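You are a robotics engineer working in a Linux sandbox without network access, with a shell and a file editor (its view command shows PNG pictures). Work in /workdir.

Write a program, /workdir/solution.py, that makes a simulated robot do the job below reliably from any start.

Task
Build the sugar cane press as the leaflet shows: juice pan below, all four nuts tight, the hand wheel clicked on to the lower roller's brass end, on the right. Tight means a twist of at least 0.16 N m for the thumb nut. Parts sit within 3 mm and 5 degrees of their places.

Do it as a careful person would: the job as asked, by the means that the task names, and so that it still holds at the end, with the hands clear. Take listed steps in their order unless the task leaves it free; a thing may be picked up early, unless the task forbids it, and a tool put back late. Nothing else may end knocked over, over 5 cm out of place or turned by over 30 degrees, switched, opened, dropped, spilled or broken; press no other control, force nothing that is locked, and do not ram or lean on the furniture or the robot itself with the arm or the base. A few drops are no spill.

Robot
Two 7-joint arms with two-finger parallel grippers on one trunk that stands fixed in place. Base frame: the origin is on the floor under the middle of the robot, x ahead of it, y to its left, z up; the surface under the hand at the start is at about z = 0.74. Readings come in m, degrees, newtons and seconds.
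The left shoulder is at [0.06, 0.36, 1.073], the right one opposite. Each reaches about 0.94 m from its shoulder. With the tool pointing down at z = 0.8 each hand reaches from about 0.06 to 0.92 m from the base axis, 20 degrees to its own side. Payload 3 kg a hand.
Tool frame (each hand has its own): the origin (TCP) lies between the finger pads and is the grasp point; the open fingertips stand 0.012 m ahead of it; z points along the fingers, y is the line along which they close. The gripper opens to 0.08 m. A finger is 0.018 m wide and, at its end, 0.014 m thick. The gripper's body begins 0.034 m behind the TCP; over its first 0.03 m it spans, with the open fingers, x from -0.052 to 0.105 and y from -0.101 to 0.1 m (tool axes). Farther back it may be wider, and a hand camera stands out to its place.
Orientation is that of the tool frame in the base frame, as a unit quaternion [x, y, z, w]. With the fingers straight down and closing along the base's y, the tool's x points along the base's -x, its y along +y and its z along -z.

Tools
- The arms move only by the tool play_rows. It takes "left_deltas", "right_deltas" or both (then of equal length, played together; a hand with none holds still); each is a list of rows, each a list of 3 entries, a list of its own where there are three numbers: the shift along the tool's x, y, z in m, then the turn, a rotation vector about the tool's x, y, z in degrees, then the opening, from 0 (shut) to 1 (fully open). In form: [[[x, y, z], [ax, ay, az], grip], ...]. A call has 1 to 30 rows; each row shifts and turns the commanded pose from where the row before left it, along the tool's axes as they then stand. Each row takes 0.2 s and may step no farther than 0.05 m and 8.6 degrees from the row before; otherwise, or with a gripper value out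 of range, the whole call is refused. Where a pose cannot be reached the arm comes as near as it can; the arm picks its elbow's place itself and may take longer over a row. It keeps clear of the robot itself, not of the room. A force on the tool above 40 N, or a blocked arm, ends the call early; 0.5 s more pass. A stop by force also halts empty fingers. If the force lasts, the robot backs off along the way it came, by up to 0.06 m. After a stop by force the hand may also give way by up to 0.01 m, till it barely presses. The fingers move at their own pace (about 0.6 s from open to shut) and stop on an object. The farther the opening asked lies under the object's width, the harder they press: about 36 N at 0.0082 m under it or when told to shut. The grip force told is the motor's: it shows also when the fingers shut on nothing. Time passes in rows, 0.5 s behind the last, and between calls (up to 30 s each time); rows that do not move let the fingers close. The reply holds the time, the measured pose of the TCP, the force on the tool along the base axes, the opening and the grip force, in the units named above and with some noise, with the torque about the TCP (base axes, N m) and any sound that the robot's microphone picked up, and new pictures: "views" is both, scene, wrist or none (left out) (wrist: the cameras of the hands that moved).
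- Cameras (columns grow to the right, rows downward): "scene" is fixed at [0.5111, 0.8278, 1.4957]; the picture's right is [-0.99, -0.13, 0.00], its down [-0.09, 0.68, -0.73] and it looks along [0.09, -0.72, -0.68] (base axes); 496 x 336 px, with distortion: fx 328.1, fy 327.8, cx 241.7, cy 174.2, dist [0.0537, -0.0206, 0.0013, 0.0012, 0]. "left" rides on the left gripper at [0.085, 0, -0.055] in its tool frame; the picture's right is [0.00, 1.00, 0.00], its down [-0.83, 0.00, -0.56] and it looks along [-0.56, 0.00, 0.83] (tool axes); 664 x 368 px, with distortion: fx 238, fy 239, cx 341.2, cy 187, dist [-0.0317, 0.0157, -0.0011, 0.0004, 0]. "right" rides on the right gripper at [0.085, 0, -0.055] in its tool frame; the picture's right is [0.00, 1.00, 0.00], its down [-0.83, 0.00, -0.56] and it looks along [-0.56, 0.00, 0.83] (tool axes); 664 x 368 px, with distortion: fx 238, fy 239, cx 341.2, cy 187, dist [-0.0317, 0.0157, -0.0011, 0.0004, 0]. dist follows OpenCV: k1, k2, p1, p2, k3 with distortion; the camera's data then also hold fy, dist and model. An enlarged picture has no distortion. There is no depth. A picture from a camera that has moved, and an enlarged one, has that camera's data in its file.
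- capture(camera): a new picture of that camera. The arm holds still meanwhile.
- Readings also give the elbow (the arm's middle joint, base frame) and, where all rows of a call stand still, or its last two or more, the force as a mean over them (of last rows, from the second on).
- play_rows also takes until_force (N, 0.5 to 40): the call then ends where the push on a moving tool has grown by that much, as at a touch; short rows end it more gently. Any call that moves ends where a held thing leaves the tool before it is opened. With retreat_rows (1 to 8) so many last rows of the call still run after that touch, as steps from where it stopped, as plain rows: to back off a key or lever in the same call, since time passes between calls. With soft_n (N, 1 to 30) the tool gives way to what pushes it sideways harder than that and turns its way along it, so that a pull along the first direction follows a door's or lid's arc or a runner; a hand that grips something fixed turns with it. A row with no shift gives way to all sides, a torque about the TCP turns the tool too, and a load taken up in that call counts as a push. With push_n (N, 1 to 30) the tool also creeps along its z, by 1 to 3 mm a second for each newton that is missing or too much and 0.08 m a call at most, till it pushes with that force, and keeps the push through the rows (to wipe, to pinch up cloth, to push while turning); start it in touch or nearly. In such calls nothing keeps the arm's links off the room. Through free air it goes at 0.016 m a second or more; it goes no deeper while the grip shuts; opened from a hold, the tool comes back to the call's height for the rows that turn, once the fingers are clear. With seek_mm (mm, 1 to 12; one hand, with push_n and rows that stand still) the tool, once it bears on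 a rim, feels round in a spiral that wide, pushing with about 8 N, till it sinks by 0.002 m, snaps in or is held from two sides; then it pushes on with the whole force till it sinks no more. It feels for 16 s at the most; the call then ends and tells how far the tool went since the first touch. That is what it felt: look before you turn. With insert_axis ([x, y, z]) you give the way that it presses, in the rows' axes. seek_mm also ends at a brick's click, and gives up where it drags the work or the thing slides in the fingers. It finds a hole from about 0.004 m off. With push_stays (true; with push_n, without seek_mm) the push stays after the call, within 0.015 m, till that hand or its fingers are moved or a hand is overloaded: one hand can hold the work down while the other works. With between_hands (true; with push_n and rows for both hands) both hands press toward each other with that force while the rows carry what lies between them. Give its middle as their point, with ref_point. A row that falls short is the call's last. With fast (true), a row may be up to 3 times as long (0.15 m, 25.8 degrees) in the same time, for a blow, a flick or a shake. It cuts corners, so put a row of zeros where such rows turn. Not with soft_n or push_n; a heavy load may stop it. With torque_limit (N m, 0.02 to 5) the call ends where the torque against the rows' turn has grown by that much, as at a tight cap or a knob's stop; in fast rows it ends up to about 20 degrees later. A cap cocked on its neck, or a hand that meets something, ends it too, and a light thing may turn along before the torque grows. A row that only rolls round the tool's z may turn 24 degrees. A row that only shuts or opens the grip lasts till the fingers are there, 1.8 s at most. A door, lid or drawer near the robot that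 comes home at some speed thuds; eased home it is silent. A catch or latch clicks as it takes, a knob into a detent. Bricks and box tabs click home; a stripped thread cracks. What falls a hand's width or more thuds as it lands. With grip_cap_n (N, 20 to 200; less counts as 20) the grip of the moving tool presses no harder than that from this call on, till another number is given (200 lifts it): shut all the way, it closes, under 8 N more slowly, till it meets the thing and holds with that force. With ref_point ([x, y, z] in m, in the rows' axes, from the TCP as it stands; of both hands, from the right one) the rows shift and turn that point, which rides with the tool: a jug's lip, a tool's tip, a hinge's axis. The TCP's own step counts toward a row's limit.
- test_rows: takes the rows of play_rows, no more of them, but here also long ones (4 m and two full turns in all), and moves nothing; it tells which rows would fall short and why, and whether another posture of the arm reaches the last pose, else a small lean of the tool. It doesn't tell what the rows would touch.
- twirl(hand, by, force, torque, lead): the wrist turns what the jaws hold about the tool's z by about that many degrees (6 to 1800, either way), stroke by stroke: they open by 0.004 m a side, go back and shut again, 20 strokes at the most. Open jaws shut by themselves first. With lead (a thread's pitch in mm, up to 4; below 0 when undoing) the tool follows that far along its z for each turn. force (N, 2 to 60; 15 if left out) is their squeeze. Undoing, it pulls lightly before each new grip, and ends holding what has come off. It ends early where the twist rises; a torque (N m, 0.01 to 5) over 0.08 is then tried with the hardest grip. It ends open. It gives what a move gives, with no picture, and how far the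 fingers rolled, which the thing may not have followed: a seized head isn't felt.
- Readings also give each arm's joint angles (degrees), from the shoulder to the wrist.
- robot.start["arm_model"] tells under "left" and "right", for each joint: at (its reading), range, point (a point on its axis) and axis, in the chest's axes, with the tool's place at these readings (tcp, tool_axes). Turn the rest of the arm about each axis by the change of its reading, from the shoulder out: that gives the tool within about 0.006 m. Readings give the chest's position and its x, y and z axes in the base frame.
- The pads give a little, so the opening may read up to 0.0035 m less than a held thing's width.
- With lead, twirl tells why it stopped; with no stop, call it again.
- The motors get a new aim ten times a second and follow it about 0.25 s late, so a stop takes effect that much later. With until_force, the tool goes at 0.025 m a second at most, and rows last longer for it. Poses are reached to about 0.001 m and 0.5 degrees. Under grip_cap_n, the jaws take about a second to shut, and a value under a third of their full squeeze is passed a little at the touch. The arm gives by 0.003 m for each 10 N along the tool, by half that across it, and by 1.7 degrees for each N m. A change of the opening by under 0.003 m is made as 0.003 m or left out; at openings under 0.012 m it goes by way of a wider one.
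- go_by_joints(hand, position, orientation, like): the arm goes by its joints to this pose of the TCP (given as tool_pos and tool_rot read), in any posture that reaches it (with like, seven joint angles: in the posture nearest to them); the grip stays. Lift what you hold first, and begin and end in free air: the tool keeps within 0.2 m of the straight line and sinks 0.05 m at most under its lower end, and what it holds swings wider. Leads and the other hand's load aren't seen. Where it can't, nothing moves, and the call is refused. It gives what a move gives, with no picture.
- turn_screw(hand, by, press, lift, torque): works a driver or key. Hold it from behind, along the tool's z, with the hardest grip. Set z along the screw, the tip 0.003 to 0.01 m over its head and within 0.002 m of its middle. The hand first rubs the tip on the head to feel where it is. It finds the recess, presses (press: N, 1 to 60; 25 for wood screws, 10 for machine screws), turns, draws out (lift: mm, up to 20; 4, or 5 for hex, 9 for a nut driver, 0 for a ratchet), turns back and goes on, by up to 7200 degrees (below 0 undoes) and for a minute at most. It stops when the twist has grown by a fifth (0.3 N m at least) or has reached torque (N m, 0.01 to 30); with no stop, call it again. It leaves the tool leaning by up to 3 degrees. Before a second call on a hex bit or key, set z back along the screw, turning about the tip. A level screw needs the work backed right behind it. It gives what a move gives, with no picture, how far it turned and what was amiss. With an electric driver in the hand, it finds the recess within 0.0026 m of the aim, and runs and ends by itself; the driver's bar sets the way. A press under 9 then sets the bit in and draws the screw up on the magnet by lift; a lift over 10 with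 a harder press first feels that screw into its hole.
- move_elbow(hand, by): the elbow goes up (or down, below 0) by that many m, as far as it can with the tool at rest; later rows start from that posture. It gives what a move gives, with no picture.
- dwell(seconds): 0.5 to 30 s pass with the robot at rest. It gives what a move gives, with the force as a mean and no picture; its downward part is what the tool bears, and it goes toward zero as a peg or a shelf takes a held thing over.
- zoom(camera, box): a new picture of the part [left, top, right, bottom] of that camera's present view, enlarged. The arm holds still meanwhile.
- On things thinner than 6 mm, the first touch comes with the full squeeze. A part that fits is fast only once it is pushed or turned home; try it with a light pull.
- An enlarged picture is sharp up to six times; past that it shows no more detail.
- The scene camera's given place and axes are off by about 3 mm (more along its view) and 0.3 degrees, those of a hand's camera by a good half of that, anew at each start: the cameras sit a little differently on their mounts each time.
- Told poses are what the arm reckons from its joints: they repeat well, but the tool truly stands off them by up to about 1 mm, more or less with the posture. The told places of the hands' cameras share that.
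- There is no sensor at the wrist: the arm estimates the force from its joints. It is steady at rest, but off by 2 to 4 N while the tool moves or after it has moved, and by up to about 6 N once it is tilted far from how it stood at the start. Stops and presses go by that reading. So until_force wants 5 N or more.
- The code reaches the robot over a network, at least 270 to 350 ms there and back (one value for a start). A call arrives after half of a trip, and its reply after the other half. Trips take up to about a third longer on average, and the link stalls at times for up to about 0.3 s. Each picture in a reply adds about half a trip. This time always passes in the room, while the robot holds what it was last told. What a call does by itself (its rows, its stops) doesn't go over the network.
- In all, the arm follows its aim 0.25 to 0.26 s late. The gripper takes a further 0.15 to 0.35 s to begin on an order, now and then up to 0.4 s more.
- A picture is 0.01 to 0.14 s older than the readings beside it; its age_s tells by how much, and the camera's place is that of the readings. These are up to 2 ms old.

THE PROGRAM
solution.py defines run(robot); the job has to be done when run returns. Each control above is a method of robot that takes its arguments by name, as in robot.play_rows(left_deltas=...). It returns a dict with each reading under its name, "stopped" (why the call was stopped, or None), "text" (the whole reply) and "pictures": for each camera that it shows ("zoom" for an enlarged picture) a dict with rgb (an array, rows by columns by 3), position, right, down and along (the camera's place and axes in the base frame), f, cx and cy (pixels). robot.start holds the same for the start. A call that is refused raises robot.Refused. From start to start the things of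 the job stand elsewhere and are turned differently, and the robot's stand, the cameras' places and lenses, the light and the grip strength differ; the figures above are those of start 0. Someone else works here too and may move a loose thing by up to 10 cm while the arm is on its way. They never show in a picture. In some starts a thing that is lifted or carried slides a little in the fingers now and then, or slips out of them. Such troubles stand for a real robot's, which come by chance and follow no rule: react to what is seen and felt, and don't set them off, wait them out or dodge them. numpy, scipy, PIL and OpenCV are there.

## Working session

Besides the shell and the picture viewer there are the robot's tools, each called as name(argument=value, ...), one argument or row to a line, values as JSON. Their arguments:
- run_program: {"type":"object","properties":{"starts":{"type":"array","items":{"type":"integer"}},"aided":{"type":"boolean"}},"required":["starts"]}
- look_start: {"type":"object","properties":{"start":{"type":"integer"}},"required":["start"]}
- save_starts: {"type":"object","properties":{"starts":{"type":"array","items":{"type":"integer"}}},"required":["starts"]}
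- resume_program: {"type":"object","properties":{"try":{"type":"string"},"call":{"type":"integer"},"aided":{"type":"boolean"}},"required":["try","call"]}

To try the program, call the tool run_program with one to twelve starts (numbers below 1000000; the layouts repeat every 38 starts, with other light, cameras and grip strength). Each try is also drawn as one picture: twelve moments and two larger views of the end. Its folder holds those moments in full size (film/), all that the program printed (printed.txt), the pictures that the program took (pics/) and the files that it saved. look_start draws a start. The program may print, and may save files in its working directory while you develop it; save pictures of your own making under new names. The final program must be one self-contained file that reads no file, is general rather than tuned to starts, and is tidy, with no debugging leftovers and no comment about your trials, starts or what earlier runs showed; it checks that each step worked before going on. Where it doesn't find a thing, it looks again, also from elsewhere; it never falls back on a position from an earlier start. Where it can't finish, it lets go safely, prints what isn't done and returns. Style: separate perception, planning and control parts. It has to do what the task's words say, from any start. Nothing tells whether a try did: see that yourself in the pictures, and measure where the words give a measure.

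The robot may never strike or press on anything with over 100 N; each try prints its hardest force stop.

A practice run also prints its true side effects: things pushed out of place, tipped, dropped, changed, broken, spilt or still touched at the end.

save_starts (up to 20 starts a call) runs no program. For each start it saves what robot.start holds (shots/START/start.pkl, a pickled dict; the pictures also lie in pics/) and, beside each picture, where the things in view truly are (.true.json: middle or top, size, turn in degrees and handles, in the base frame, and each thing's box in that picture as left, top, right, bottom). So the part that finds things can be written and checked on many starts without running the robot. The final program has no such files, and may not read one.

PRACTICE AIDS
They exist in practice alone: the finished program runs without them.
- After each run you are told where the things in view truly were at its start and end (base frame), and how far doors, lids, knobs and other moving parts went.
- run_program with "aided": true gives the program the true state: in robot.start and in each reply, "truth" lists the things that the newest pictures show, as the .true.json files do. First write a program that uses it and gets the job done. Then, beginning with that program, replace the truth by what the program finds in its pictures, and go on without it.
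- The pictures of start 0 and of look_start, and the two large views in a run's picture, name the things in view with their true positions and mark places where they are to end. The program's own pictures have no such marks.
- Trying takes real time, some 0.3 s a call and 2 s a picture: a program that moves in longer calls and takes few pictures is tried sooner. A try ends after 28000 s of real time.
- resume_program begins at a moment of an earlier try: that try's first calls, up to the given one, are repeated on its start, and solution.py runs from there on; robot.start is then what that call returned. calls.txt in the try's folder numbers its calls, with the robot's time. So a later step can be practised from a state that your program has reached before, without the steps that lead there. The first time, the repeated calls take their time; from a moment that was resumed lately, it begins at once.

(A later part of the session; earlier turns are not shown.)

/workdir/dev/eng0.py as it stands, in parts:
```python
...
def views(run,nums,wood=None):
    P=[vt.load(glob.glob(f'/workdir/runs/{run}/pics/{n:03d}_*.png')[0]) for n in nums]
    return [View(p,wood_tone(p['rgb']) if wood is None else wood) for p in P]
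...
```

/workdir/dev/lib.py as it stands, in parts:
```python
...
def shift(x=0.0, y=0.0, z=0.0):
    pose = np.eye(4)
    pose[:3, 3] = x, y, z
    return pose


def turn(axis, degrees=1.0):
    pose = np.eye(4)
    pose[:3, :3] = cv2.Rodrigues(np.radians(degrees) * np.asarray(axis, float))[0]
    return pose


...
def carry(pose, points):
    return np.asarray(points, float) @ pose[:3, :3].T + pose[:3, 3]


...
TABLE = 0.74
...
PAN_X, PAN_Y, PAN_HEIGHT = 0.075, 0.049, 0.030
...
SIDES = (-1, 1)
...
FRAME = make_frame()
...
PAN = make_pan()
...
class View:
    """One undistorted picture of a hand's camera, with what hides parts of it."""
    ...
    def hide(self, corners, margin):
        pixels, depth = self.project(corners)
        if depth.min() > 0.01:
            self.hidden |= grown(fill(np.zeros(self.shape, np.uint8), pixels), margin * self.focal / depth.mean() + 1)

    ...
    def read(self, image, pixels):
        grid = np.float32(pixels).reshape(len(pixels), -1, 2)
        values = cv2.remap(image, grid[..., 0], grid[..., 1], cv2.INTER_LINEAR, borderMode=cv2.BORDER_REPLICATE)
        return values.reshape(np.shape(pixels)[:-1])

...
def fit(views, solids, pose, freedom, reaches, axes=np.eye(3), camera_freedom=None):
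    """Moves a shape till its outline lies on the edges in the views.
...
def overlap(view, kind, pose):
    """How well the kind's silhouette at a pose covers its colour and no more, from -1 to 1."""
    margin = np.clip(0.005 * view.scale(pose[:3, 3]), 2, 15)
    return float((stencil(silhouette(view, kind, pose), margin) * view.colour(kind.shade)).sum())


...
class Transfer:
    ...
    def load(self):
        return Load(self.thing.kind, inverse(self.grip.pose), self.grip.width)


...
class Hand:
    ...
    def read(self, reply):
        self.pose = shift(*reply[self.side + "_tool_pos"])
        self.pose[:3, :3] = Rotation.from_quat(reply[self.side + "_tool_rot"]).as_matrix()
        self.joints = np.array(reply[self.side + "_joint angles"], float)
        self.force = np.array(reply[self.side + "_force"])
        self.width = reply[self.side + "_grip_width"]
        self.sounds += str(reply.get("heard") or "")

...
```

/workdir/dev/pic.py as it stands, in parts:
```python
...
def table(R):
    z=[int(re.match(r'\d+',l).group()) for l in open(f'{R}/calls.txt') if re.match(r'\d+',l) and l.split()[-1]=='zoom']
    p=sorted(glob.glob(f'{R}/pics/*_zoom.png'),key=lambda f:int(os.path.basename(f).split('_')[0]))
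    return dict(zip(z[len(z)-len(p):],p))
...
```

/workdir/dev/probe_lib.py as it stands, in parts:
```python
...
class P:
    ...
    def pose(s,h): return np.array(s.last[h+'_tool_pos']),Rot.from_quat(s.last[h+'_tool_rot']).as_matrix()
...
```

```bash
cd /workdir; ls dev; cat dev/hooks.py | head -120; cat dev/t_pan*.py | head -80
```

```text
all.sh
build.sh
cal_frame.py
cal_frame2.py
cal_parts.py
colstat.py
drops.py
dt.py
eng0.py
ev.sh
full.py
full.sh
hooks.py
lastpics.py
layouts.pkl
layouts.py
lg.sh
lib.py
mk.sh
mon.sh
mont.py
pic.py
probe_drag.py
probe_drop.py
probe_lib.py
probe_pan.py
probe_roll.py
reg.py
resume.sh
rp.py
solution_v1.py
solution_v2.py
solution_v3.py
solution_v4.py
st.py
t_bias.py
t_bias2.py
t_calwheel.py
t_det.py
t_diag.py
t_elbow.py
t_fit030.py
t_held030.py
t_lens.py
t_pan.py
t_pan2.py
t_plan.py
t_plan2.py
t_plan3.py
t_pred.py
t_real.py
t_roll.py
t_roll2.py
t_roll3.py
t_roll4.py
t_seat.py
t_skew.py
t_top.py
t_turn.py
t_wheel.py
t_why.py
top.py
vt.py
vw.py
wrap.py


# ======================= DEV HOOKS =======================
import pickle, base64, time, copy, traceback, io, zlib
np.set_printoptions(precision=4, suppress=True, linewidth=200)
def P6(pose): return f"{np.round(pose[:3,3]*1e3,1)}mm {np.round(rotation_vector(pose),2)}deg"
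def draw(view, solids, pose, name):
    im = view.rgb.copy()
    for V, *_ in solids:
        h = cv2.convexHull(np.clip(view.project(carry(pose, V))[0], -2e4, 2e4).astype(np.float32))
        cv2.polylines(im, [np.round(h * 16).astype(np.int32)], True, (255, 0, 255), 1, cv2.LINE_AA, 4)
    cv2.imwrite(name + '.jpg', im[..., ::-1])
_vi = View.__init__
def _view_init(self, picture, *a):
    _vi(self, picture, *a); self.rgb = picture['rgb']; self.args = a; self.n = Spy.n
    if Spy.me: Spy.views.append(dict(n=Spy.n, args=a, pic={k: v for k, v in picture.items() if k != 'rgb'}, truth=Spy.me.last.get('truth')))
View.__init__ = _view_init
class Spy:
    n = 0; me = None; views = []
    def __init__(s, robot): s.robot = robot; s.start = robot.start; s.Refused = robot.Refused; s.log = open('log.txt', 'a'); s.last = robot.start; Spy.me = s
    def __getattr__(s, name):
        f = getattr(s.robot, name)
        def call(**k):
            r = f(**k); s.last = r if name != 'test_rows' else s.last
            Spy.n += 1
            if name in ('test_rows', 'zoom', 'capture') and 'short' not in r['text']: return r
            h = 'left' if ('left_deltas' in k or 'left' in (k.get('hand'), k.get('camera'))) else 'right'
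            opts = {a: b for a, b in k.items() if 'deltas' not in a}
            extra = {a: b for a, b in r.items() if not a.startswith(('left_', 'right_', 'chest')) and a not in ('text', 'pictures', 'truth', 'clock', 'stopped', 'stops so far') and 'joints allow' not in a}
            print(Spy.n, r.get('clock'), name, h, len(k.get(h + '_deltas', [])), opts, r.get(h + '_tool_pos'), 'F', r.get(h + '_force'), 'M', r.get(h + '_moment'), 'w', r.get(h + '_grip_width'), r.get(h + '_grip_force'),
                  'J', r.get(h + '_joint angles'), r.get('stopped') or '', extra or '', file=s.log, flush=True)
            return r
        return call
KINDS = {k.name: k for k in (*LOOSE_KINDS, FRAME, LEAFLET)}
class Packer(pickle.Pickler):
    def persistent_id(s, o):
        if isinstance(o, Kind): return ('kind', o.name)
        if isinstance(o, Spy): return ('robot', 0)
        if isinstance(o, type) and globals().get(o.__name__) is o and o.__module__ == Kind.__module__: return ('class', o.__name__)
        if isinstance(o, np.ndarray) and o.dtype == np.uint8 and o.ndim == 3: return ('rgb', o.shape)
class Unpacker(pickle.Unpickler):
    def persistent_load(s, p): return KINDS[p[1]] if p[0] == 'kind' else Spy.me if p[0] == 'robot' else globals()[p[1]] if p[0] == 'class' else np.zeros(p[1], np.uint8)
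def dump(job, name):
    Packer(open(f'state_{Spy.n:03d}_{name}.pkl', 'wb')).dump((job, Spy.n)); pickle.dump(Spy.views, open('views.pkl', 'wb'))
def revive(data):
    job, Spy.n = Unpacker(io.BytesIO(data)).load(); LAST['job'] = job
    return job
def say(*a): print(Spy.n, *a); print('#', *a, file=open('log.txt', 'a'))
def note(*a): print('#', Spy.n, *a, file=open('log.txt', 'a'))
def wrapm(cls, name, after=None, before=None):
    f = getattr(cls, name) if isinstance(cls, type) else cls[name]
    def g(*a, **k):
        b = before(*a, **k) if before else None
        r = f(*a, **k)
        if after: after(r, b, *a, **k)
        return r
    if isinstance(cls, type): setattr(cls, name, g)
    else: cls[name] = g
LAST = {}
def brief(t): return (t.kind.name[:3], *np.round(t.position, 3).tolist(), round(float(t.pose[2, 2]), 1), round(float(t.sureness), 2))
def watch():
    def after_fit(r, b, views, solids, *a, **k): LAST['fit'] = (views, solids, r)
    wrapm(globals(), 'fit', after_fit)
    wrapm(Job, '__init__', lambda r, b, job, robot: LAST.update(job=job))
    def after_sight(r, old, fitter, hand):
        if hand.load.kind in (PAN, *ROLLERS): return
        v, solids, res = LAST['fit']; new = hand.load.pose
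        d = placed(new @ inverse(old), new[:3, 3] - old[:3, 3]); here = (hand.pose @ old)[:3, 3]
        if distance(new, old) > 0.003 or swing(new, old) > 4: draw(v[0], solids[-3:] if hand.load.kind is WHEEL else solids, res.pose, f'held_{Spy.n:03d}')
        T = sorted(tr(Spy.me.last, hand.load.kind.name), key=lambda t: np.linalg.norm(t[0] - here))[:1]
        note('held', hand.load.kind.name, P6(d), {k: round(x, 2) for k, x in res.agreement.items()}, hand.width, 'true', [(np.round((t[0] - here) @ hand.pose[:3, :3] * 1e3, 1).tolist(), t[1], t[2]) for t in T])
    wrapm(Fitter, 'inspect_load', after_sight, lambda fitter, hand: hand.load.pose.copy())
    wrapm(Scout, 'calibrate', lambda r, b, s, hand: note('cal', hand.side, P6(hand.correction), P6(hand.frame), LAST['fit'][2].agreement))
    def after_survey(r, b, job):
        note('survey', [brief(t) for t in job.scene.things], 'leaflet', job.scene.leaflet is not None and P6(job.scene.leaflet), 'strangers', len(job.scene.strangers)); dump(job, 'survey')
    wrapm(Job, 'survey', after_survey)
    def after_advance(r, b, job, kind, seat):
        if r is not None:
            note('installed', r, kind.name, 'cpu', round(time.process_time()), 'true', tr(Spy.me.last, kind.name, (job.scene.frame @ seat)[:3, 3]), (job.scene.frame @ seat)[:3, 3]); dump(job, kind.name[:3])
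    wrapm(Job, 'advance', after_advance)
    def before_recover(fitter):
        job = LAST['job']; LAST['t'] = True
    def after_recover(r, name, fitter):
        dump(LAST['job'], 'trouble')
    wrapm(Fitter, 'back_off', after_recover, before_recover)
    def trouble_init(self, text): Exception.__init__(self, text); note('RECOVER', text)
    Trouble.__init__ = trouble_init
    wrapm(Hand, 'is_cramped', lambda r, b, hand, pose, room: r and note('NOW cramped', hand.side, pose[:3, 3], hand.joints))
    def before_move(f, t):
        if isinstance(t, Drag): note('take drag', t.press.side, t.thing.kind.name, t.thing.position, 'to', (t.motion @ t.thing.pose)[:3, 3], t.opening)
        else: note('take', t.take.side, t.thing.kind.name, t.thing.position, 'to', 'SEAT' if t.to_seat else 'table', t.put.part[:3, 3], round(t.take.cost, 1), round(t.put.cost, 1), 'cpu', round(time.process_time()))
    wrapm(Fitter, 'carry_out', before=before_move)
    def after_recognise(r, b, views, kind, guess, trust):
        point = guess[:3, 3]
        T = sorted(tr(Spy.me.last, kind.name), key=lambda t: np.linalg.norm(t[0] - point))[:1]
        note('NOW', kind.name, point, 'views', [v.n for v in views], r and (brief(r), round(bearing_of(r.pose[:3, 0])), np.round(r.pose[2, :3], 1)), 'true', T)
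    wrapm(globals(), 'recognise', after_recognise)
    wrapm(Scout, 'look_again', lambda r, b, s, place, headings: note('NOW looked', place, 'missing', [k.name for k in s.scene.missing()]))
    wrapm(globals(), 'fit_pan', lambda r, b, view, seat, frame: note('pan', r is not None and P6(inverse(seat) @ r), r is not None and r[:3, 3], 'true', tr(Spy.me.last, 'juice pan'), 'seat', seat[:3, 3]))
def tr(r, name='thumb nut', near=None):
    return [(t['centre'], t['yaw'], t['tilt']) for t in r.get('truth', []) if t['name'] == name and (near is None or np.linalg.norm(np.subtract(t['centre'], near)) < 0.04)]
def extra(r): return {a: str(b)[:75] for a, b in r.items() if not a.startswith(('left_', 'right_', 'chest', 'stopped in')) and 'joints allow' not in a and a not in ('text', 'pictures', 'truth') and b is not None}
def state(hand, tag, ref=None):
    say(tag, 'pos', np.round((hand.pose[:3, 3] - (0 if ref is None else ref)) * 1e3, 1), 'F', hand.force, 'M', hand.robot.last.get(hand.side + '_moment'), 'w', hand.width, 'J7', hand.joints[6], extra(hand.robot.last))
STEPS = [(kind, seat) for kind, handling in HANDLING.items() for seat in handling.seats]
def finish(job, count=99):
    steps = STEPS[sum(t.seated for t in job.scene.things):][:count]
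    while steps and job.insist(ATTEMPTS, job.advance, *steps[0]): steps.pop(0)
    job.insist(3, job.withdraw); say('left over', [k.name for k, _ in steps])
# pan in its seat: what the picture gave against the truth
import sys,pickle,glob,os,re
from lib import *
import pic as PIC
from PIL import Image
np.set_printoptions(precision=1,suppress=True,linewidth=200)
def cases():
  for d in sorted(glob.glob('/workdir/runs/03[045]_start*')):
    L=open(d+'/log.txt').read() if os.path.exists(d+'/log.txt') else ''
    m=re.findall(r'# (\d+) pan \[(.*?)\]mm \[(.*?)\]',L)
    if not m or not os.path.exists(d+'/views.pkl'): continue
    V=pickle.load(open(d+'/views.pkl','rb'))
    seat=np.array([float(x) for x in re.findall(r'juice pan .*? to SEAT \[(.*?)\]',L)[-1].split()])
    pts={tuple(t['centre']) for v in V[-3:] for t in (v['truth'] or []) if ('nut' in t['name'] and abs(t['centre'][2]-.923)<.002) or ('bearing' in t['name'] and t['centre'][2]>.81)}
    est=[]
    for p in pts:
        dx,dy=p[0]-seat[0],p[1]-seat[1]
        est.append((p[0]-(np.sign(dx)*.03 if p[2]>.92 else 0),p[1]-np.sign(dy)*(.062 if p[2]>.92 else .0627)))
    if not est: continue
    yield d,m,V,seat,np.mean(est,axis=0)
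if __name__=='__main__':
  for d,m,V,seat,true in cases():
    for n,p,r in m:
        v=[v for v in V if v['n']==int(n)][-1]
        T=[t for t in v['truth'] or [] if 'pan' in t['name']]
        right=np.array(v['pic']['right'])
        print(d[-12:],n,'seen',np.array(p.split(),float)[:2],np.array(r.split(),float)[2],'| true-frame',(np.array(T[0]['centre'][:2])-true)*1e3 if T else None,T and T[0]['yaw'],'seat-frame',(seat[:2]-true)*1e3,'closing',right[:2])
from t_pan import *
import lib,cv2
E=[]
for d,m,V,seat,true in cases():
    if '162' in d: continue
    tab=PIC.table(d)
    for n,p,r in m:
        v=[v for v in V if v['n']==int(n)][-1]
        T=[t for t in v['truth'] or [] if 'pan' in t['name']][0]
        p_=dict(v['pic']); p_['rgb']=np.array(Image.open(tab[int(n)]).convert('RGB'))
        def mk(): return View(p_,*v['args'])
        frame=shift(*seat[:2],TABLE); S=shift(*seat)
        pan=fit_pan(mk(),S,frame); E.append((pan[:2,3]-seat[:2])*1e3-(np.array(T["centre"][:2])-true)*1e3); continue
        w=mk(); w.hide(carry(pan,PAN.balls[:,:3]),0.003)
        f=fit([w],FRAME.solids,frame,(0.003,0.003,0,0,0,1),(0.004,0.002,0.001))
        w=mk(); w.hide(carry(pan,PAN.balls[:,:3]),0.003)
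        g=fit([w],FRAME.solids,frame,(0.003,0.003,0.002,0,0,1),(0.004,0.002,0.001))
        t=(np.array(T['centre'][:2])-true)*1e3
        a=(pan[:2,3]-seat[:2])*1e3; b=(pan[:2,3]-f.pose[:2,3])*1e3
        print(d[-12:],t,'abs err',a-t,'rel err',b-t,'frame err',(f.pose[:2,3]-true)*1e3,round(f.score,2),(g.pose[:3,3]-[*true,TABLE])*1e3,'cam',(w.pose[:3,3]-frame[:3,3])*1e3)
        E.append([*(a-t),*(b-t)])
print(np.mean(E,0).round(2).tolist(),np.std(E,0).round(2).tolist())
```

```bash
cd /workdir; sed -n 1,366p src/c_perception.py
```

```text
# ============================================================================
# Perception
# ============================================================================

# Colours as (log red/green, log blue/green), reckoned from that of the table.
PALETTE = {"wood": (0.0, 0.0), "grey": (-0.21, 0.38), "green": (-0.72, 0.07), "blue": (-0.58, 0.81),
           "red": (0.72, 0.27), "brass": (0.06, -0.50), "clay": (0.33, 0.03)}


def tones(rgb):
    """Two colour ratios and the brightness of each pixel, all as logarithms."""
    level = np.log(cv2.GaussianBlur(rgb.astype(np.float32), (0, 0), 0.8) + 4)
    return np.dstack([level[..., 0] - level[..., 1], level[..., 2] - level[..., 1], level[..., 1]])


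def table_tone(rgb):
    """The tone of the wooden table in a wide picture; it serves as the white balance."""
    tone = tones(rgb).reshape(-1, 3)
    warmth = tone[:, 0] - tone[:, 1]
    low, high = np.percentile(warmth, [60, 90])
    return np.median(tone[(warmth >= low) & (warmth <= high)], axis=0)


def ramp(values, low, high):
    return np.clip((values - low) / (high - low), 0, 1)


def fill(mask, pixels):
    corners = cv2.convexHull(np.clip(pixels, -2e4, 2e4).astype(np.float32))
    cv2.fillConvexPoly(mask, np.round(corners * 16).astype(np.int32), 1, shift=4)
    return mask


def opened(mask, size):
    """The mask without what is thinner than that."""
    return cv2.morphologyEx(np.uint8(mask), cv2.MORPH_OPEN, np.ones((size, size), np.uint8)) > 0


def grown(mask, pixels):
    size = 2 * int(round(pixels)) + 1
    return cv2.dilate(mask, cv2.getStructuringElement(cv2.MORPH_ELLIPSE, (size, size)))


class View:
    """One undistorted picture of a hand's camera, with what hides parts of it."""

    def __init__(self, picture, correction, wood, opening):
        self.focal = picture["f"]
        self.centre = np.array([picture["cx"], picture["cy"]])
        self.told = shift(*picture["position"])
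        axes = np.column_stack([picture["right"], picture["down"], picture["along"]])
        self.told[:3, :3] = Rotation.from_matrix(axes).as_matrix()
        self.pose = self.told @ correction
        self.tool = self.told @ inverse(CAMERA)
        self.tone = tones(picture["rgb"]) - np.float32(wood)
        self.shape = self.tone.shape[:2]
        self.shades = self._shades()
        self.hidden = np.zeros(self.shape, np.uint8)
        for limits in finger_boxes(opening):
            self.hide(carry(self.tool, box(*limits)), 0.001)

    def _shades(self):
        """For each colour, how surely every pixel has it."""
        red, blue, light = (self.tone[..., channel] for channel in range(3))
        near = {name: np.exp(-np.minimum(((red - a) ** 2 + (blue - b) ** 2) / 0.05, 60))
                for name, (a, b) in PALETTE.items()}
        total = sum(near.values())
        shades = {name: value / total for name, value in near.items()}
        table = shades["wood"]
        for size in (501, 121):   # brightness counts from that of the table nearby; dark parts can have its hue too
            self.light = light - cv2.blur(table * light, (size, size)) / (cv2.blur(table, (size, size)) + 0.02)
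            table = shades["wood"] * ramp(self.light, -0.8, -0.5)
        plain = shades["grey"] + shades["wood"]
        shades["white"] = np.maximum(shades["grey"] * ramp(self.light, -0.35, -0.1),
                                     plain * ramp(self.light, 0.35, 0.55))
        shades["black"] = np.maximum(shades["grey"] * ramp(-self.light, -0.05, 0.15),
                                     plain * ramp(-self.light, 0.6, 0.9))
        glare = ramp(self.light, 0.3, 0.5) * ramp(-blue, -0.3, -0.2)
        shades["brass"] = np.maximum(shades["brass"], glare)
        shades["hole"] = -1.5 * light
        return shades

    def colour(self, shade):
        return np.where(self.hidden, np.float32(UNSEEN), self.shades[shade])

    def project(self, points, pose=None):
        """Pixels and depths of points given in the base frame."""
        local = carry(inverse(self.pose if pose is None else pose), np.atleast_2d(points))
        depth = np.maximum(local[:, 2], 0.005)
        return local[:, :2] / depth[:, None] * self.focal + self.centre, depth

    def on_level(self, pixels, height):
        """Where the rays through these pixels meet a level plane."""
        flat = (np.atleast_2d(pixels) - self.centre) / self.focal
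        rays = np.column_stack([flat, np.ones(len(flat))]) @ self.pose[:3, :3].T
        reach = (height - self.pose[2, 3]) / np.minimum(rays[:, 2], -0.05)
        return self.pose[:3, 3] + rays * reach[:, None]

    def scale(self, point):
        """Pixels per metre at a point."""
        return self.focal / self.project(point)[1][0]

    def hide(self, corners, margin):
        pixels, depth = self.project(corners)
        if depth.min() > 0.01:
            self.hidden |= grown(fill(np.zeros(self.shape, np.uint8), pixels), margin * self.focal / depth.mean() + 1)

    def shows(self, pixels):
        column, row = np.round(np.clip(pixels, -1e4, 1e4)).astype(int).T
        seen = (column > 2) & (column < self.shape[1] - 3) & (row > 2) & (row < self.shape[0] - 3)
        seen[seen] = self.hidden[row[seen], column[seen]] == 0
        return seen

    def read(self, image, pixels):
        grid = np.float32(pixels).reshape(len(pixels), -1, 2)
        values = cv2.remap(image, grid[..., 0], grid[..., 1], cv2.INTER_LINEAR, borderMode=cv2.BORDER_REPLICATE)
        return values.reshape(np.shape(pixels)[:-1])

    def share(self, shade, points):
        """The mean sureness of a colour over those of the points that are in sight."""
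        pixels = self.project(points)[0]
        pixels = pixels[self.shows(pixels)]
        return float(self.read(self.shades[shade], pixels).mean()) if len(pixels) else 0.0


# ---- Fitting a known shape to the edges in pictures -------------------------

@dataclass
class Edges:
    """Points on a shape's outline, and where a picture shows an edge beside each."""
    points: np.ndarray    # in the shape's own axes
    pixels: np.ndarray
    normals: np.ndarray
    metres: np.ndarray    # the size of a pixel there
    miss: np.ndarray      # pixels from the outline to the edge; infinite where none is seen
    shades: np.ndarray


@dataclass
class Fit:
    pose: np.ndarray
    correction: np.ndarray
    agreement: dict       # per colour: the share of the outline that lies on an edge

    @property
    def score(self):
        return float(np.mean(list(self.agreement.values()))) if self.agreement else 0.0


def facing(solids, pose, camera):
    """The solids without those holes that are turned away from the camera."""
    eye = carry(inverse(pose), camera[:3, 3])
    return [(corners, shade) for corners, shade in solids
            if shade != "hole" or angle_between(Z * corners[0, 2], eye - corners[0]) < 70]


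def trace(view, camera, solids, pose, reach):
    """Searches the picture across the outline of the solids, up to reach metres each way."""
    solids = facing(solids, pose, camera)
    projected = [view.project(carry(pose, corners), camera) for corners, _ in solids]
    cover = {}
    for (_, shade), (pixels, _) in zip(solids, projected):
        fill(cover.setdefault(shade, np.zeros(view.shape, np.uint8)), pixels)
    pieces = []
    for (corners, shade), (pixels, depth) in zip(solids, projected):
        first = cv2.convexHull(pixels.astype(np.float32), returnPoints=False)[:, 0]
        second = np.roll(first, -1)
        sides = pixels[second] - pixels[first]
        lengths = np.linalg.norm(sides, axis=1) + 1e-9
        starts = np.concatenate([[0], np.cumsum(lengths)])
        stations = np.arange(1, starts[-1], np.clip(starts[-1] / 60, 1.5, 5))
        side = np.searchsorted(starts, stations, side="right") - 1
        part = (stations - starts[side]) / lengths[side]
        spots = pixels[first[side]] + sides[side] * part[:, None]
        normals = np.column_stack([sides[side, 1], -sides[side, 0]]) / lengths[side, None]
        outside = spots + 2.5 * normals
        keep = view.shows(outside) & view.shows(spots - 2.5 * normals)
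        column, row = np.round(outside[keep]).astype(int).T
        keep[keep] = cover[shade][row, column] == 0
        if not keep.any():
            continue
        a, b, part, spots, normals = first[side[keep]], second[side[keep]], part[keep], spots[keep], normals[keep]
        part = part * depth[a] / (part * depth[a] + (1 - part) * depth[b])
        metres = depth.mean() / view.focal
        miss = nearest_edge(view, shade, spots, normals, np.clip(reach / metres, 2.5, 60))
        pieces.append((corners[a] + (corners[b] - corners[a]) * part[:, None],
                       spots + normals * np.where(np.isfinite(miss), miss, 0)[:, None], normals,
                       np.full(len(spots), metres), miss, np.full(len(spots), shade, "U8")))
    return Edges(*map(np.concatenate, zip(*pieces))) if pieces else None


def nearest_edge(view, shade, spots, normals, reach):
    """How far along each normal the colour falls off most steeply."""
    steps = np.arange(-np.ceil(reach) - 2, np.ceil(reach) + 2.1, 0.5)
    profile = view.read(view.shades[shade], spots[:, None] + normals[:, None] * steps[None, :, None])
    fall, steps = profile[:, :-6] - profile[:, 6:], steps[3:-3]
    best = np.argmax(np.minimum(fall, 0.6 + 0.2 * fall) * np.exp(-0.5 * (steps / reach) ** 2), axis=1)
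    peak = fall[np.arange(len(best)), best]
    weight = np.clip(fall - 0.5 * peak[:, None], 0, None) * (np.abs(steps - steps[best, None]) < 3)
    middle = (weight * steps).sum(axis=1) / (weight.sum(axis=1) + 1e-9)
    return np.where(peak > 0.15, middle, np.inf)


def fit(views, solids, pose, freedom, reaches, axes=np.eye(3), camera_freedom=None):
    """Moves a shape till its outline lies on the edges in the views.

    freedom holds how far it may plausibly shift along and turn about the axes;
    with camera_freedom, the camera's seat on its mount is fitted as well.
    """
    spread = np.concatenate([freedom, np.zeros(6) if camera_freedom is None else camera_freedom])
    free = np.flatnonzero(spread)

    def unpack(values):
        change = np.zeros(12)
        change[free] = values * spread[free]
        result = placed(turn(axes @ change[3:6]) @ pose, pose[:3, 3] + axes @ change[:3])
        return result, shift(*change[6:9]) @ turn(change[9:])

    def traces(values, reach):
        guess, correction = unpack(values)
        found = [(view, trace(view, view.pose @ correction, solids, guess, reach)) for view in views]
        return [(view, edges) for view, edges in found if edges is not None]

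    def misses(values, found, reach):
        guess, correction = unpack(values)
        errors = []
        for view, edges in found:
            pixels = view.project(carry(guess, edges.points), view.pose @ correction)[0]
            error = ((pixels - edges.pixels) * edges.normals).sum(axis=1)
            errors.append((error / np.maximum(reach / 3 / edges.metres, 0.5))[np.isfinite(edges.miss)])
        error = np.concatenate(errors)
        return np.concatenate([0.5 * np.sign(error) * np.sqrt(np.log1p(error ** 2)), values])

    values = np.zeros(len(free))
    for reach in reaches:
        found = traces(values, reach)
        if found:
            values = least_squares(misses, values, args=(found, reach), max_nfev=8).x
    found = [edges for _, edges in traces(values, 0.001)]
    agreement = {}
    if found:
        close = np.concatenate([np.abs(edges.miss) < np.maximum(1.3, 0.0006 / edges.metres) for edges in found])
        shades = np.concatenate([edges.shades for edges in found])
        agreement = {str(shade): float(close[shades == shade].mean()) for shade in np.unique(shades)}
    return Fit(*unpack(values), agreement)


# ---- Searching a picture for parts -------------------------------------------

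UNSEEN = 0.3   # how surely a hidden pixel is taken to have any colour
LEAST_OVERLAP = {"green": 0.4, "grey": 0.5, "white": 0.5, "blue": 0.5, "black": 0.5, "brass": 0.4, "red": 0.35}


def silhouette(view, kind, pose, corner=(0, 0), shape=None, shades=None):
    mask = np.zeros(shape or view.shape, np.uint8)
    for corners, shade in kind.solids:
        if shade in (shades or (kind.shade,)):
            fill(mask, view.project(carry(pose, corners))[0] - corner)
    return mask


def stencil(mask, margin):
    """Weights that sum to one on a silhouette and to minus one on a band round it."""
    band = grown(mask, margin) - mask
    return np.float32(mask / max(mask.sum(), 1) - band / max(band.sum(), 1))


def seeds(view, kind, shade):
    """Places in the picture where enough of the kind's colour lies together."""
    middle = view.on_level(view.centre, TABLE)[0]
    size = max(kind.size * view.scale(middle), 3.0)
    dense = cv2.blur(shade, (int(size) | 1, int(size) | 1))
    if kind is WHEEL:
        dense = cv2.blur(shade, (int(7 * size) | 1, int(7 * size) | 1)) * 5
    extent = kind.length * view.scale(middle)
    places = []
    while len(places) < 14:
        _, peak, _, pixel = cv2.minMaxLoc(dense)
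        if peak < 0.45:
            break
        places.append(np.array(pixel, float))
        cv2.circle(dense, pixel, int(max(0.5 * extent, size)), 0, -1)
    return places


def match(view, kind, seed, rest):
    """The best overlap with its colour of the kind's silhouette in a rest near a seed, and that pose."""
    extent, level = kind.length, TABLE + rest[2, 3]
    place = view.on_level(seed, level)[0]
    scale = min(view.scale(place), 300 / extent)
    half, slack = int((0.75 * extent + 0.01) * scale) + 3, int(0.55 * extent * scale) + 2
    move = np.float32([[1, 0, half + slack - seed[0]], [0, 1, half + slack - seed[1]]])
    patch = cv2.warpAffine(view.colour(kind.shade), move, (2 * (half + slack) + 1,) * 2, borderValue=UNSEEN)
    options = []
    for heading in range(0, 180, 10):
        pose = placed(turn(Z, heading) @ rest, place)
        mask = silhouette(view, kind, pose, seed - half, (2 * half + 1,) * 2)
        _, score, _, spot = cv2.minMaxLoc(cv2.matchTemplate(patch, stencil(mask, max(0.006 * scale, 2)), cv2.TM_CCORR))
        options.append((score, placed(pose, view.on_level(seed + spot - slack, level)[0])))
    return max(options, key=lambda option: option[0])


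def overlap(view, kind, pose):
    """How well the kind's silhouette at a pose covers its colour and no more, from -1 to 1."""
    margin = np.clip(0.005 * view.scale(pose[:3, 3]), 2, 15)
    return float((stencil(silhouette(view, kind, pose), margin) * view.colour(kind.shade)).sum())


def in_sight(view, kind, pose):
    return view.shows(view.project(carry(pose, kind.balls[::3, :3]))[0]).mean()


def holes(view, kind, pose):
    """For each hole in sight: how much darker it is than the face round it, and how light that face is."""
    found = []
    for corners, shade in facing(kind.solids, pose, view.pose):
        middle = corners.mean(axis=0)
        inner, outer = (view.project(carry(pose, middle + (corners - middle) * size))[0] for size in (0.4, 1.6))
        if shade == "hole" and view.shows(inner).all():
            face = np.median(view.read(view.light, outer))
            found.append((face - np.mean(view.read(view.light, inner)), face))
    return np.reshape(found, (-1, 2))


def notch_match(view, kind, pose):
    """From -1 to 1: whether a bearing's drilled face has a dark band across it just if it should have a notch."""
    level = next((corners[0, 2] for corners, shade in facing(kind.solids, pose, view.pose) if shade == "hole"), 0)
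    strip = view.project(carry(pose, [(x, y, level) for x in np.linspace(-0.0105, 0.0105, 8)
                                      for y in (-0.004, 0, 0.004)]))[0]
    if not level or not view.shows(strip).all():
        return 0.0
    light = view.read(view.light, strip).reshape(-1, 3).mean(axis=1)
    band = np.max(np.linspace(light[0], light[-1], len(light)) - light)
    return np.clip((band - 0.11) / 0.1, -1, 1) * (1 if np.sign(level) in kind.notches else -1)


def brass_share(view, kind, pose):
    corners = next(corners for corners, shade in kind.solids if shade == "brass")
    middle = corners.mean(axis=0)
    return view.share("brass", carry(pose, middle + 0.5 * (corners - middle)))


def fit_on_table(views, kind, pose):
    """Fits a part that keeps its rest. A wheel in its holder may lean and roll a little."""
    stands = kind is WHEEL and abs(pose[2, 1]) < 0.5
    spins = kind is not NUT or abs(pose[2, 2]) < 0.9
    axes = turn(Z, bearing_of(pose[:3, 1]))[:3, :3]
    return fit(views, kind.solids, pose, (0.02, 0.02, 0, 2 * stands, 2 * stands, 15 * spins),
               (0.008, 0.004, 0.0015), axes)


def fit_in_hand(view, kind, pose):
    """The pose of a held part, which may have slid and swung between the pads; the given one if no outline shows."""
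    freedom = (0.003, 0.0003, 0.003, 0, 2, 0) if kind is NUT else (0.003, 0.0005, 0.003, 0.5, 4, 0.2)
    pivot, results = placed(view.tool, (view.tool if kind in BEARINGS else pose)[:3, 3]), [(0.3, pose)]
    for angle in (0, -12, 12, -25, 25, -40, 40):
        start = pivot @ turn(Y, angle) @ inverse(pivot) @ pose
        result = fit([view], kind.solids, start, freedom, (0.006, 0.003, 0.0015, 0.001), view.tool[:3, :3])
        results.append((result.agreement.get(kind.shade, 0) - abs(angle) / 200, result.pose))
        if results[-1][0] > 0.55:
            break
    return max(results, key=lambda result: result[0])[1]
```

```bash
cd /workdir; export OMP_NUM_THREADS=1; cat > dev/t_pan3.py <<'E'
import sys,pickle,glob,os,re
from lib import *
import pic as PIC
from PIL import Image
np.set_printoptions(precision=1,suppress=True,linewidth=200)
def options(view, seat, frame):
    for corners, _ in FRAME.solids:
        if corners[:, 2].max() > PAN_HEIGHT:
            view.hide(carry(frame, corners), 0.002)
    starts=[seat]
    for end in SIDES:
        for off in (0.013,0.028,0.044,0.06,0.076):
            t=np.arctan(0.0075/(0.15-off))
            starts.append(seat @ shift(end * off, 0, 0.07*t) @ turn(Y, -np.degrees(t) * end))
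    fits = [fit([view], PAN.solids, start, (0.008, 0.003, 0, 0, 0, 3), (0.012, 0.006, 0.003, 0.0015, 0.001)) for start in starts]
    return fits
for d in sorted(glob.glob('/workdir/runs/'+sys.argv[1])):
    L=open(d+'/log.txt').read() if os.path.exists(d+'/log.txt') else ''
    m=re.findall(r'# (\d+) pan (\[.*?\]mm|False).*? true (.*?) seat \[(.*?)\]',L)
    if not m or not os.path.exists(d+'/views.pkl'): continue
    V=pickle.load(open(d+'/views.pkl','rb')); tab=PIC.table(d)
    for n,p,T,seat in m:
        vs=[v for v in V if v['n']==int(n)]
        if not vs or int(n) not in tab: continue
        v=vs[-1]; seat=np.array(seat.split(),float); T=eval(T)
        p_=dict(v['pic']); p_['rgb']=np.array(Image.open(tab[int(n)]).convert('RGB'))
        view=View(p_,*v['args']); S=shift(*seat)
        fits=options(view,S,shift(*seat[:2],TABLE))
        print(d[-12:],n,'true',(np.array(T[0][0])-seat)*1e3 if T else None,'old',p,'|',' '.join(f"{(f.pose[0,3]-seat[0])*1e3:.0f}:{f.score:.2f}/{overlap(view,PAN,f.pose):.2f}" for f in fits),flush=True)
E
grep -n "def is_present" -A14 src/c_perception.py; dev/build.sh; cp dev/solution_v4.py solution.py; cd dev; time python t_pan3.py '050_*'
```

```text
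423:def is_present(view, kind, pose, most_frame=1.0):
424-    """Whether a part's colour fills what is in sight of its outline, with at most that share of the frame's green."""
425-    mask = silhouette(view, kind, pose) > view.hidden
426-    return not mask.any() or (view.shades[kind.shade][mask].mean() > 0.45
427-                              and view.shades["green"][mask].mean() <= most_frame)
428-
429-
430-def is_gone(view, thing):
431-    """Whether the view shows bare table where the thing was."""
432-    if in_sight(view, thing.kind, thing.pose) < 0.9:
433-        return False
434-    mask = silhouette(view, thing.kind, thing.pose) > 0
435-    return view.shades["wood"][mask].mean() > 0.75 and view.shades[thing.kind.shade][mask].mean() < 0.2
436-
437-
050_start401 58 true [0.5 0.1 0. ] old [-0.2  0.5  0. ]mm | -1:0.72/0.57 -2:0.61/0.55 -18:0.14/0.40 -44:0.18/0.32 -60:0.16/0.31 -80:0.19/0.24 -2:0.41/0.57 20:0.13/0.35 49:0.12/0.17 58:0.10/0.09 75:0.08/0.02
050_start404 58 true [-0.5  0.5  0. ] old [-0.2  1.   0. ]mm | -1:0.56/0.53 -1:0.55/0.52 -14:0.15/0.41 -43:0.17/0.32 -64:0.17/0.32 -79:0.17/0.26 -2:0.45/0.57 19:0.13/0.37 46:0.07/0.24 62:0.10/0.15 77:0.08/0.12
050_start405 54 true [-0.4 -1.5  0. ] old [-0.2 -0.5  0. ]mm | -1:0.53/0.49 -2:0.52/0.48 -16:0.09/0.35 -44:0.17/0.28 -61:0.14/0.26 -77:0.14/0.20 8:0.20/0.39 19:0.12/0.35 46:0.13/0.22 60:0.11/0.15 75:0.18/0.10
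050_start406 71 true [-0.8  0.2  0. ] old [-0.7 -0.8  0. ]mm | -1:0.66/0.53 -2:0.59/0.52 -17:0.16/0.38 -45:0.18/0.32 -60:0.18/0.31 -78:0.18/0.26 3:0.14/0.44 22:0.06/0.31 47:0.17/0.20 65:0.12/0.12 79:0.12/0.08
050_start407 58 true [-0.2 -0.3  0. ] old [-1.2  0.3  0. ]mm | -2:0.69/0.57 -3:0.62/0.56 -17:0.14/0.39 -37:0.14/0.33 -59:0.17/0.30 -82:0.17/0.23 -2:0.43/0.58 19:0.06/0.33 48:0.12/0.13 59:0.16/0.14 76:0.15/0.13
050_start408 58 true [0.2 1.3 0. ] old [0.7 1.8 0. ]mm | -0:0.68/0.55 -1:0.60/0.53 -16:0.24/0.40 -44:0.24/0.34 -60:0.24/0.33 -80:0.26/0.25 -3:0.38/0.57 25:0.11/0.33 46:0.12/0.23 58:0.10/0.10 78:0.12/0.08
050_start408 66 true [-0.8 -1.7  0. ] old [-0.4 -0.7  0. ]mm | -1:0.64/0.53 -2:0.57/0.52 -15:0.16/0.38 -37:0.16/0.30 -60:0.17/0.30 -82:0.16/0.24 3:0.13/0.44 22:0.06/0.33 49:0.12/0.21 63:0.15/0.09 77:0.14/0.09
050_start409 58 true [0.  0.7 0. ] old [-0.8  0.9  0. ]mm | -1:0.61/0.52 -2:0.58/0.50 -15:0.15/0.38 -44:0.17/0.29 -51:0.17/0.29 -78:0.17/0.20 11:0.18/0.38 23:0.13/0.34 40:0.12/0.25 59:0.14/0.14 75:0.18/0.09
050_start410 61 true [1.  0.1 0. ] old [0.6 0.5 0. ]mm | -0:0.65/0.52 -1:0.58/0.50 -15:0.15/0.40 -46:0.18/0.32 -62:0.15/0.30 -80:0.17/0.24 14:0.28/0.32 30:0.14/0.26 43:0.15/0.26 54:0.10/0.23 77:0.09/0.23
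050_start413 82 true [-0.7  1.6  0. ] old [-1.1  0.7  0. ]mm | -2:0.71/0.56 -3:0.63/0.55 -16:0.14/0.40 -46:0.18/0.33 -52:0.17/0.33 -77:0.18/0.26 -2:0.40/0.56 32:0.28/0.26 31:0.27/0.26 53:0.11/0.16 75:0.18/0.15
050_start416 58 true [ 1.5 -2.3  0. ] old [-0.2  0.   0. ]mm | -1:0.67/0.55 -2:0.58/0.54 -18:0.16/0.39 -46:0.19/0.33 -63:0.15/0.32 -82:0.16/0.25 -2:0.41/0.58 20:0.07/0.35 48:0.10/0.21 62:0.16/0.14 77:0.15/0.12
050_start417 58 true [-50.9   0.3   5. ] old [-4.9  2.   0. ]mm | -5:0.41/0.29 -6:0.43/0.29 -41:0.50/0.61 -50:0.77/0.64 -50:0.76/0.64 -73:0.55/0.49 10:0.10/0.19 19:0.10/0.14 47:0.11/0.02 57:0.14/-0.04 78:0.14/-0.14
050_start417 66 true [-50.9   1.2   5. ] old [-36.2   1.    4. ]mm | -4:0.39/0.26 -5:0.47/0.28 -37:0.65/0.62 -50:0.99/0.69 -50:0.88/0.69 -81:0.63/0.56 6:0.12/0.19 22:0.05/0.10 39:0.05/0.05 52:0.05/-0.03 76:0.05/-0.14
050_start417 152 true [-66.9  -0.7   6. ] old [-4.3  1.1  0. ]mm | -5:0.38/0.22 -5:0.40/0.21 -30:0.28/0.35 -37:0.43/0.48 -66:0.73/0.68 -66:0.74/0.68 8:0.11/0.14 24:0.06/0.05 42:0.12/-0.02 56:0.14/-0.10 78:0.15/-0.21
050_start417 162 true [-68.9  -0.8   6. ] old [-41.2  -0.2   4. ]mm | -4:0.39/0.20 -5:0.46/0.22 -40:0.67/0.58 -47:0.74/0.62 -68:0.90/0.76 -68:0.79/0.76 8:0.13/0.12 31:0.05/0.02 36:0.06/-0.00 60:0.06/-0.15 76:0.05/-0.22
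050_start437 58 true [-0.4  0.5  0. ] old [0.1 0.6 0. ]mm | -1:0.58/0.51 -1:0.55/0.50 -14:0.15/0.39 -44:0.17/0.29 -60:0.16/0.29 -81:0.17/0.21 7:0.18/0.42 22:0.12/0.36 46:0.10/0.24 62:0.09/0.16 77:0.10/0.11
real	0m11.180s
user	0m10.864s
sys	0m0.181s
```

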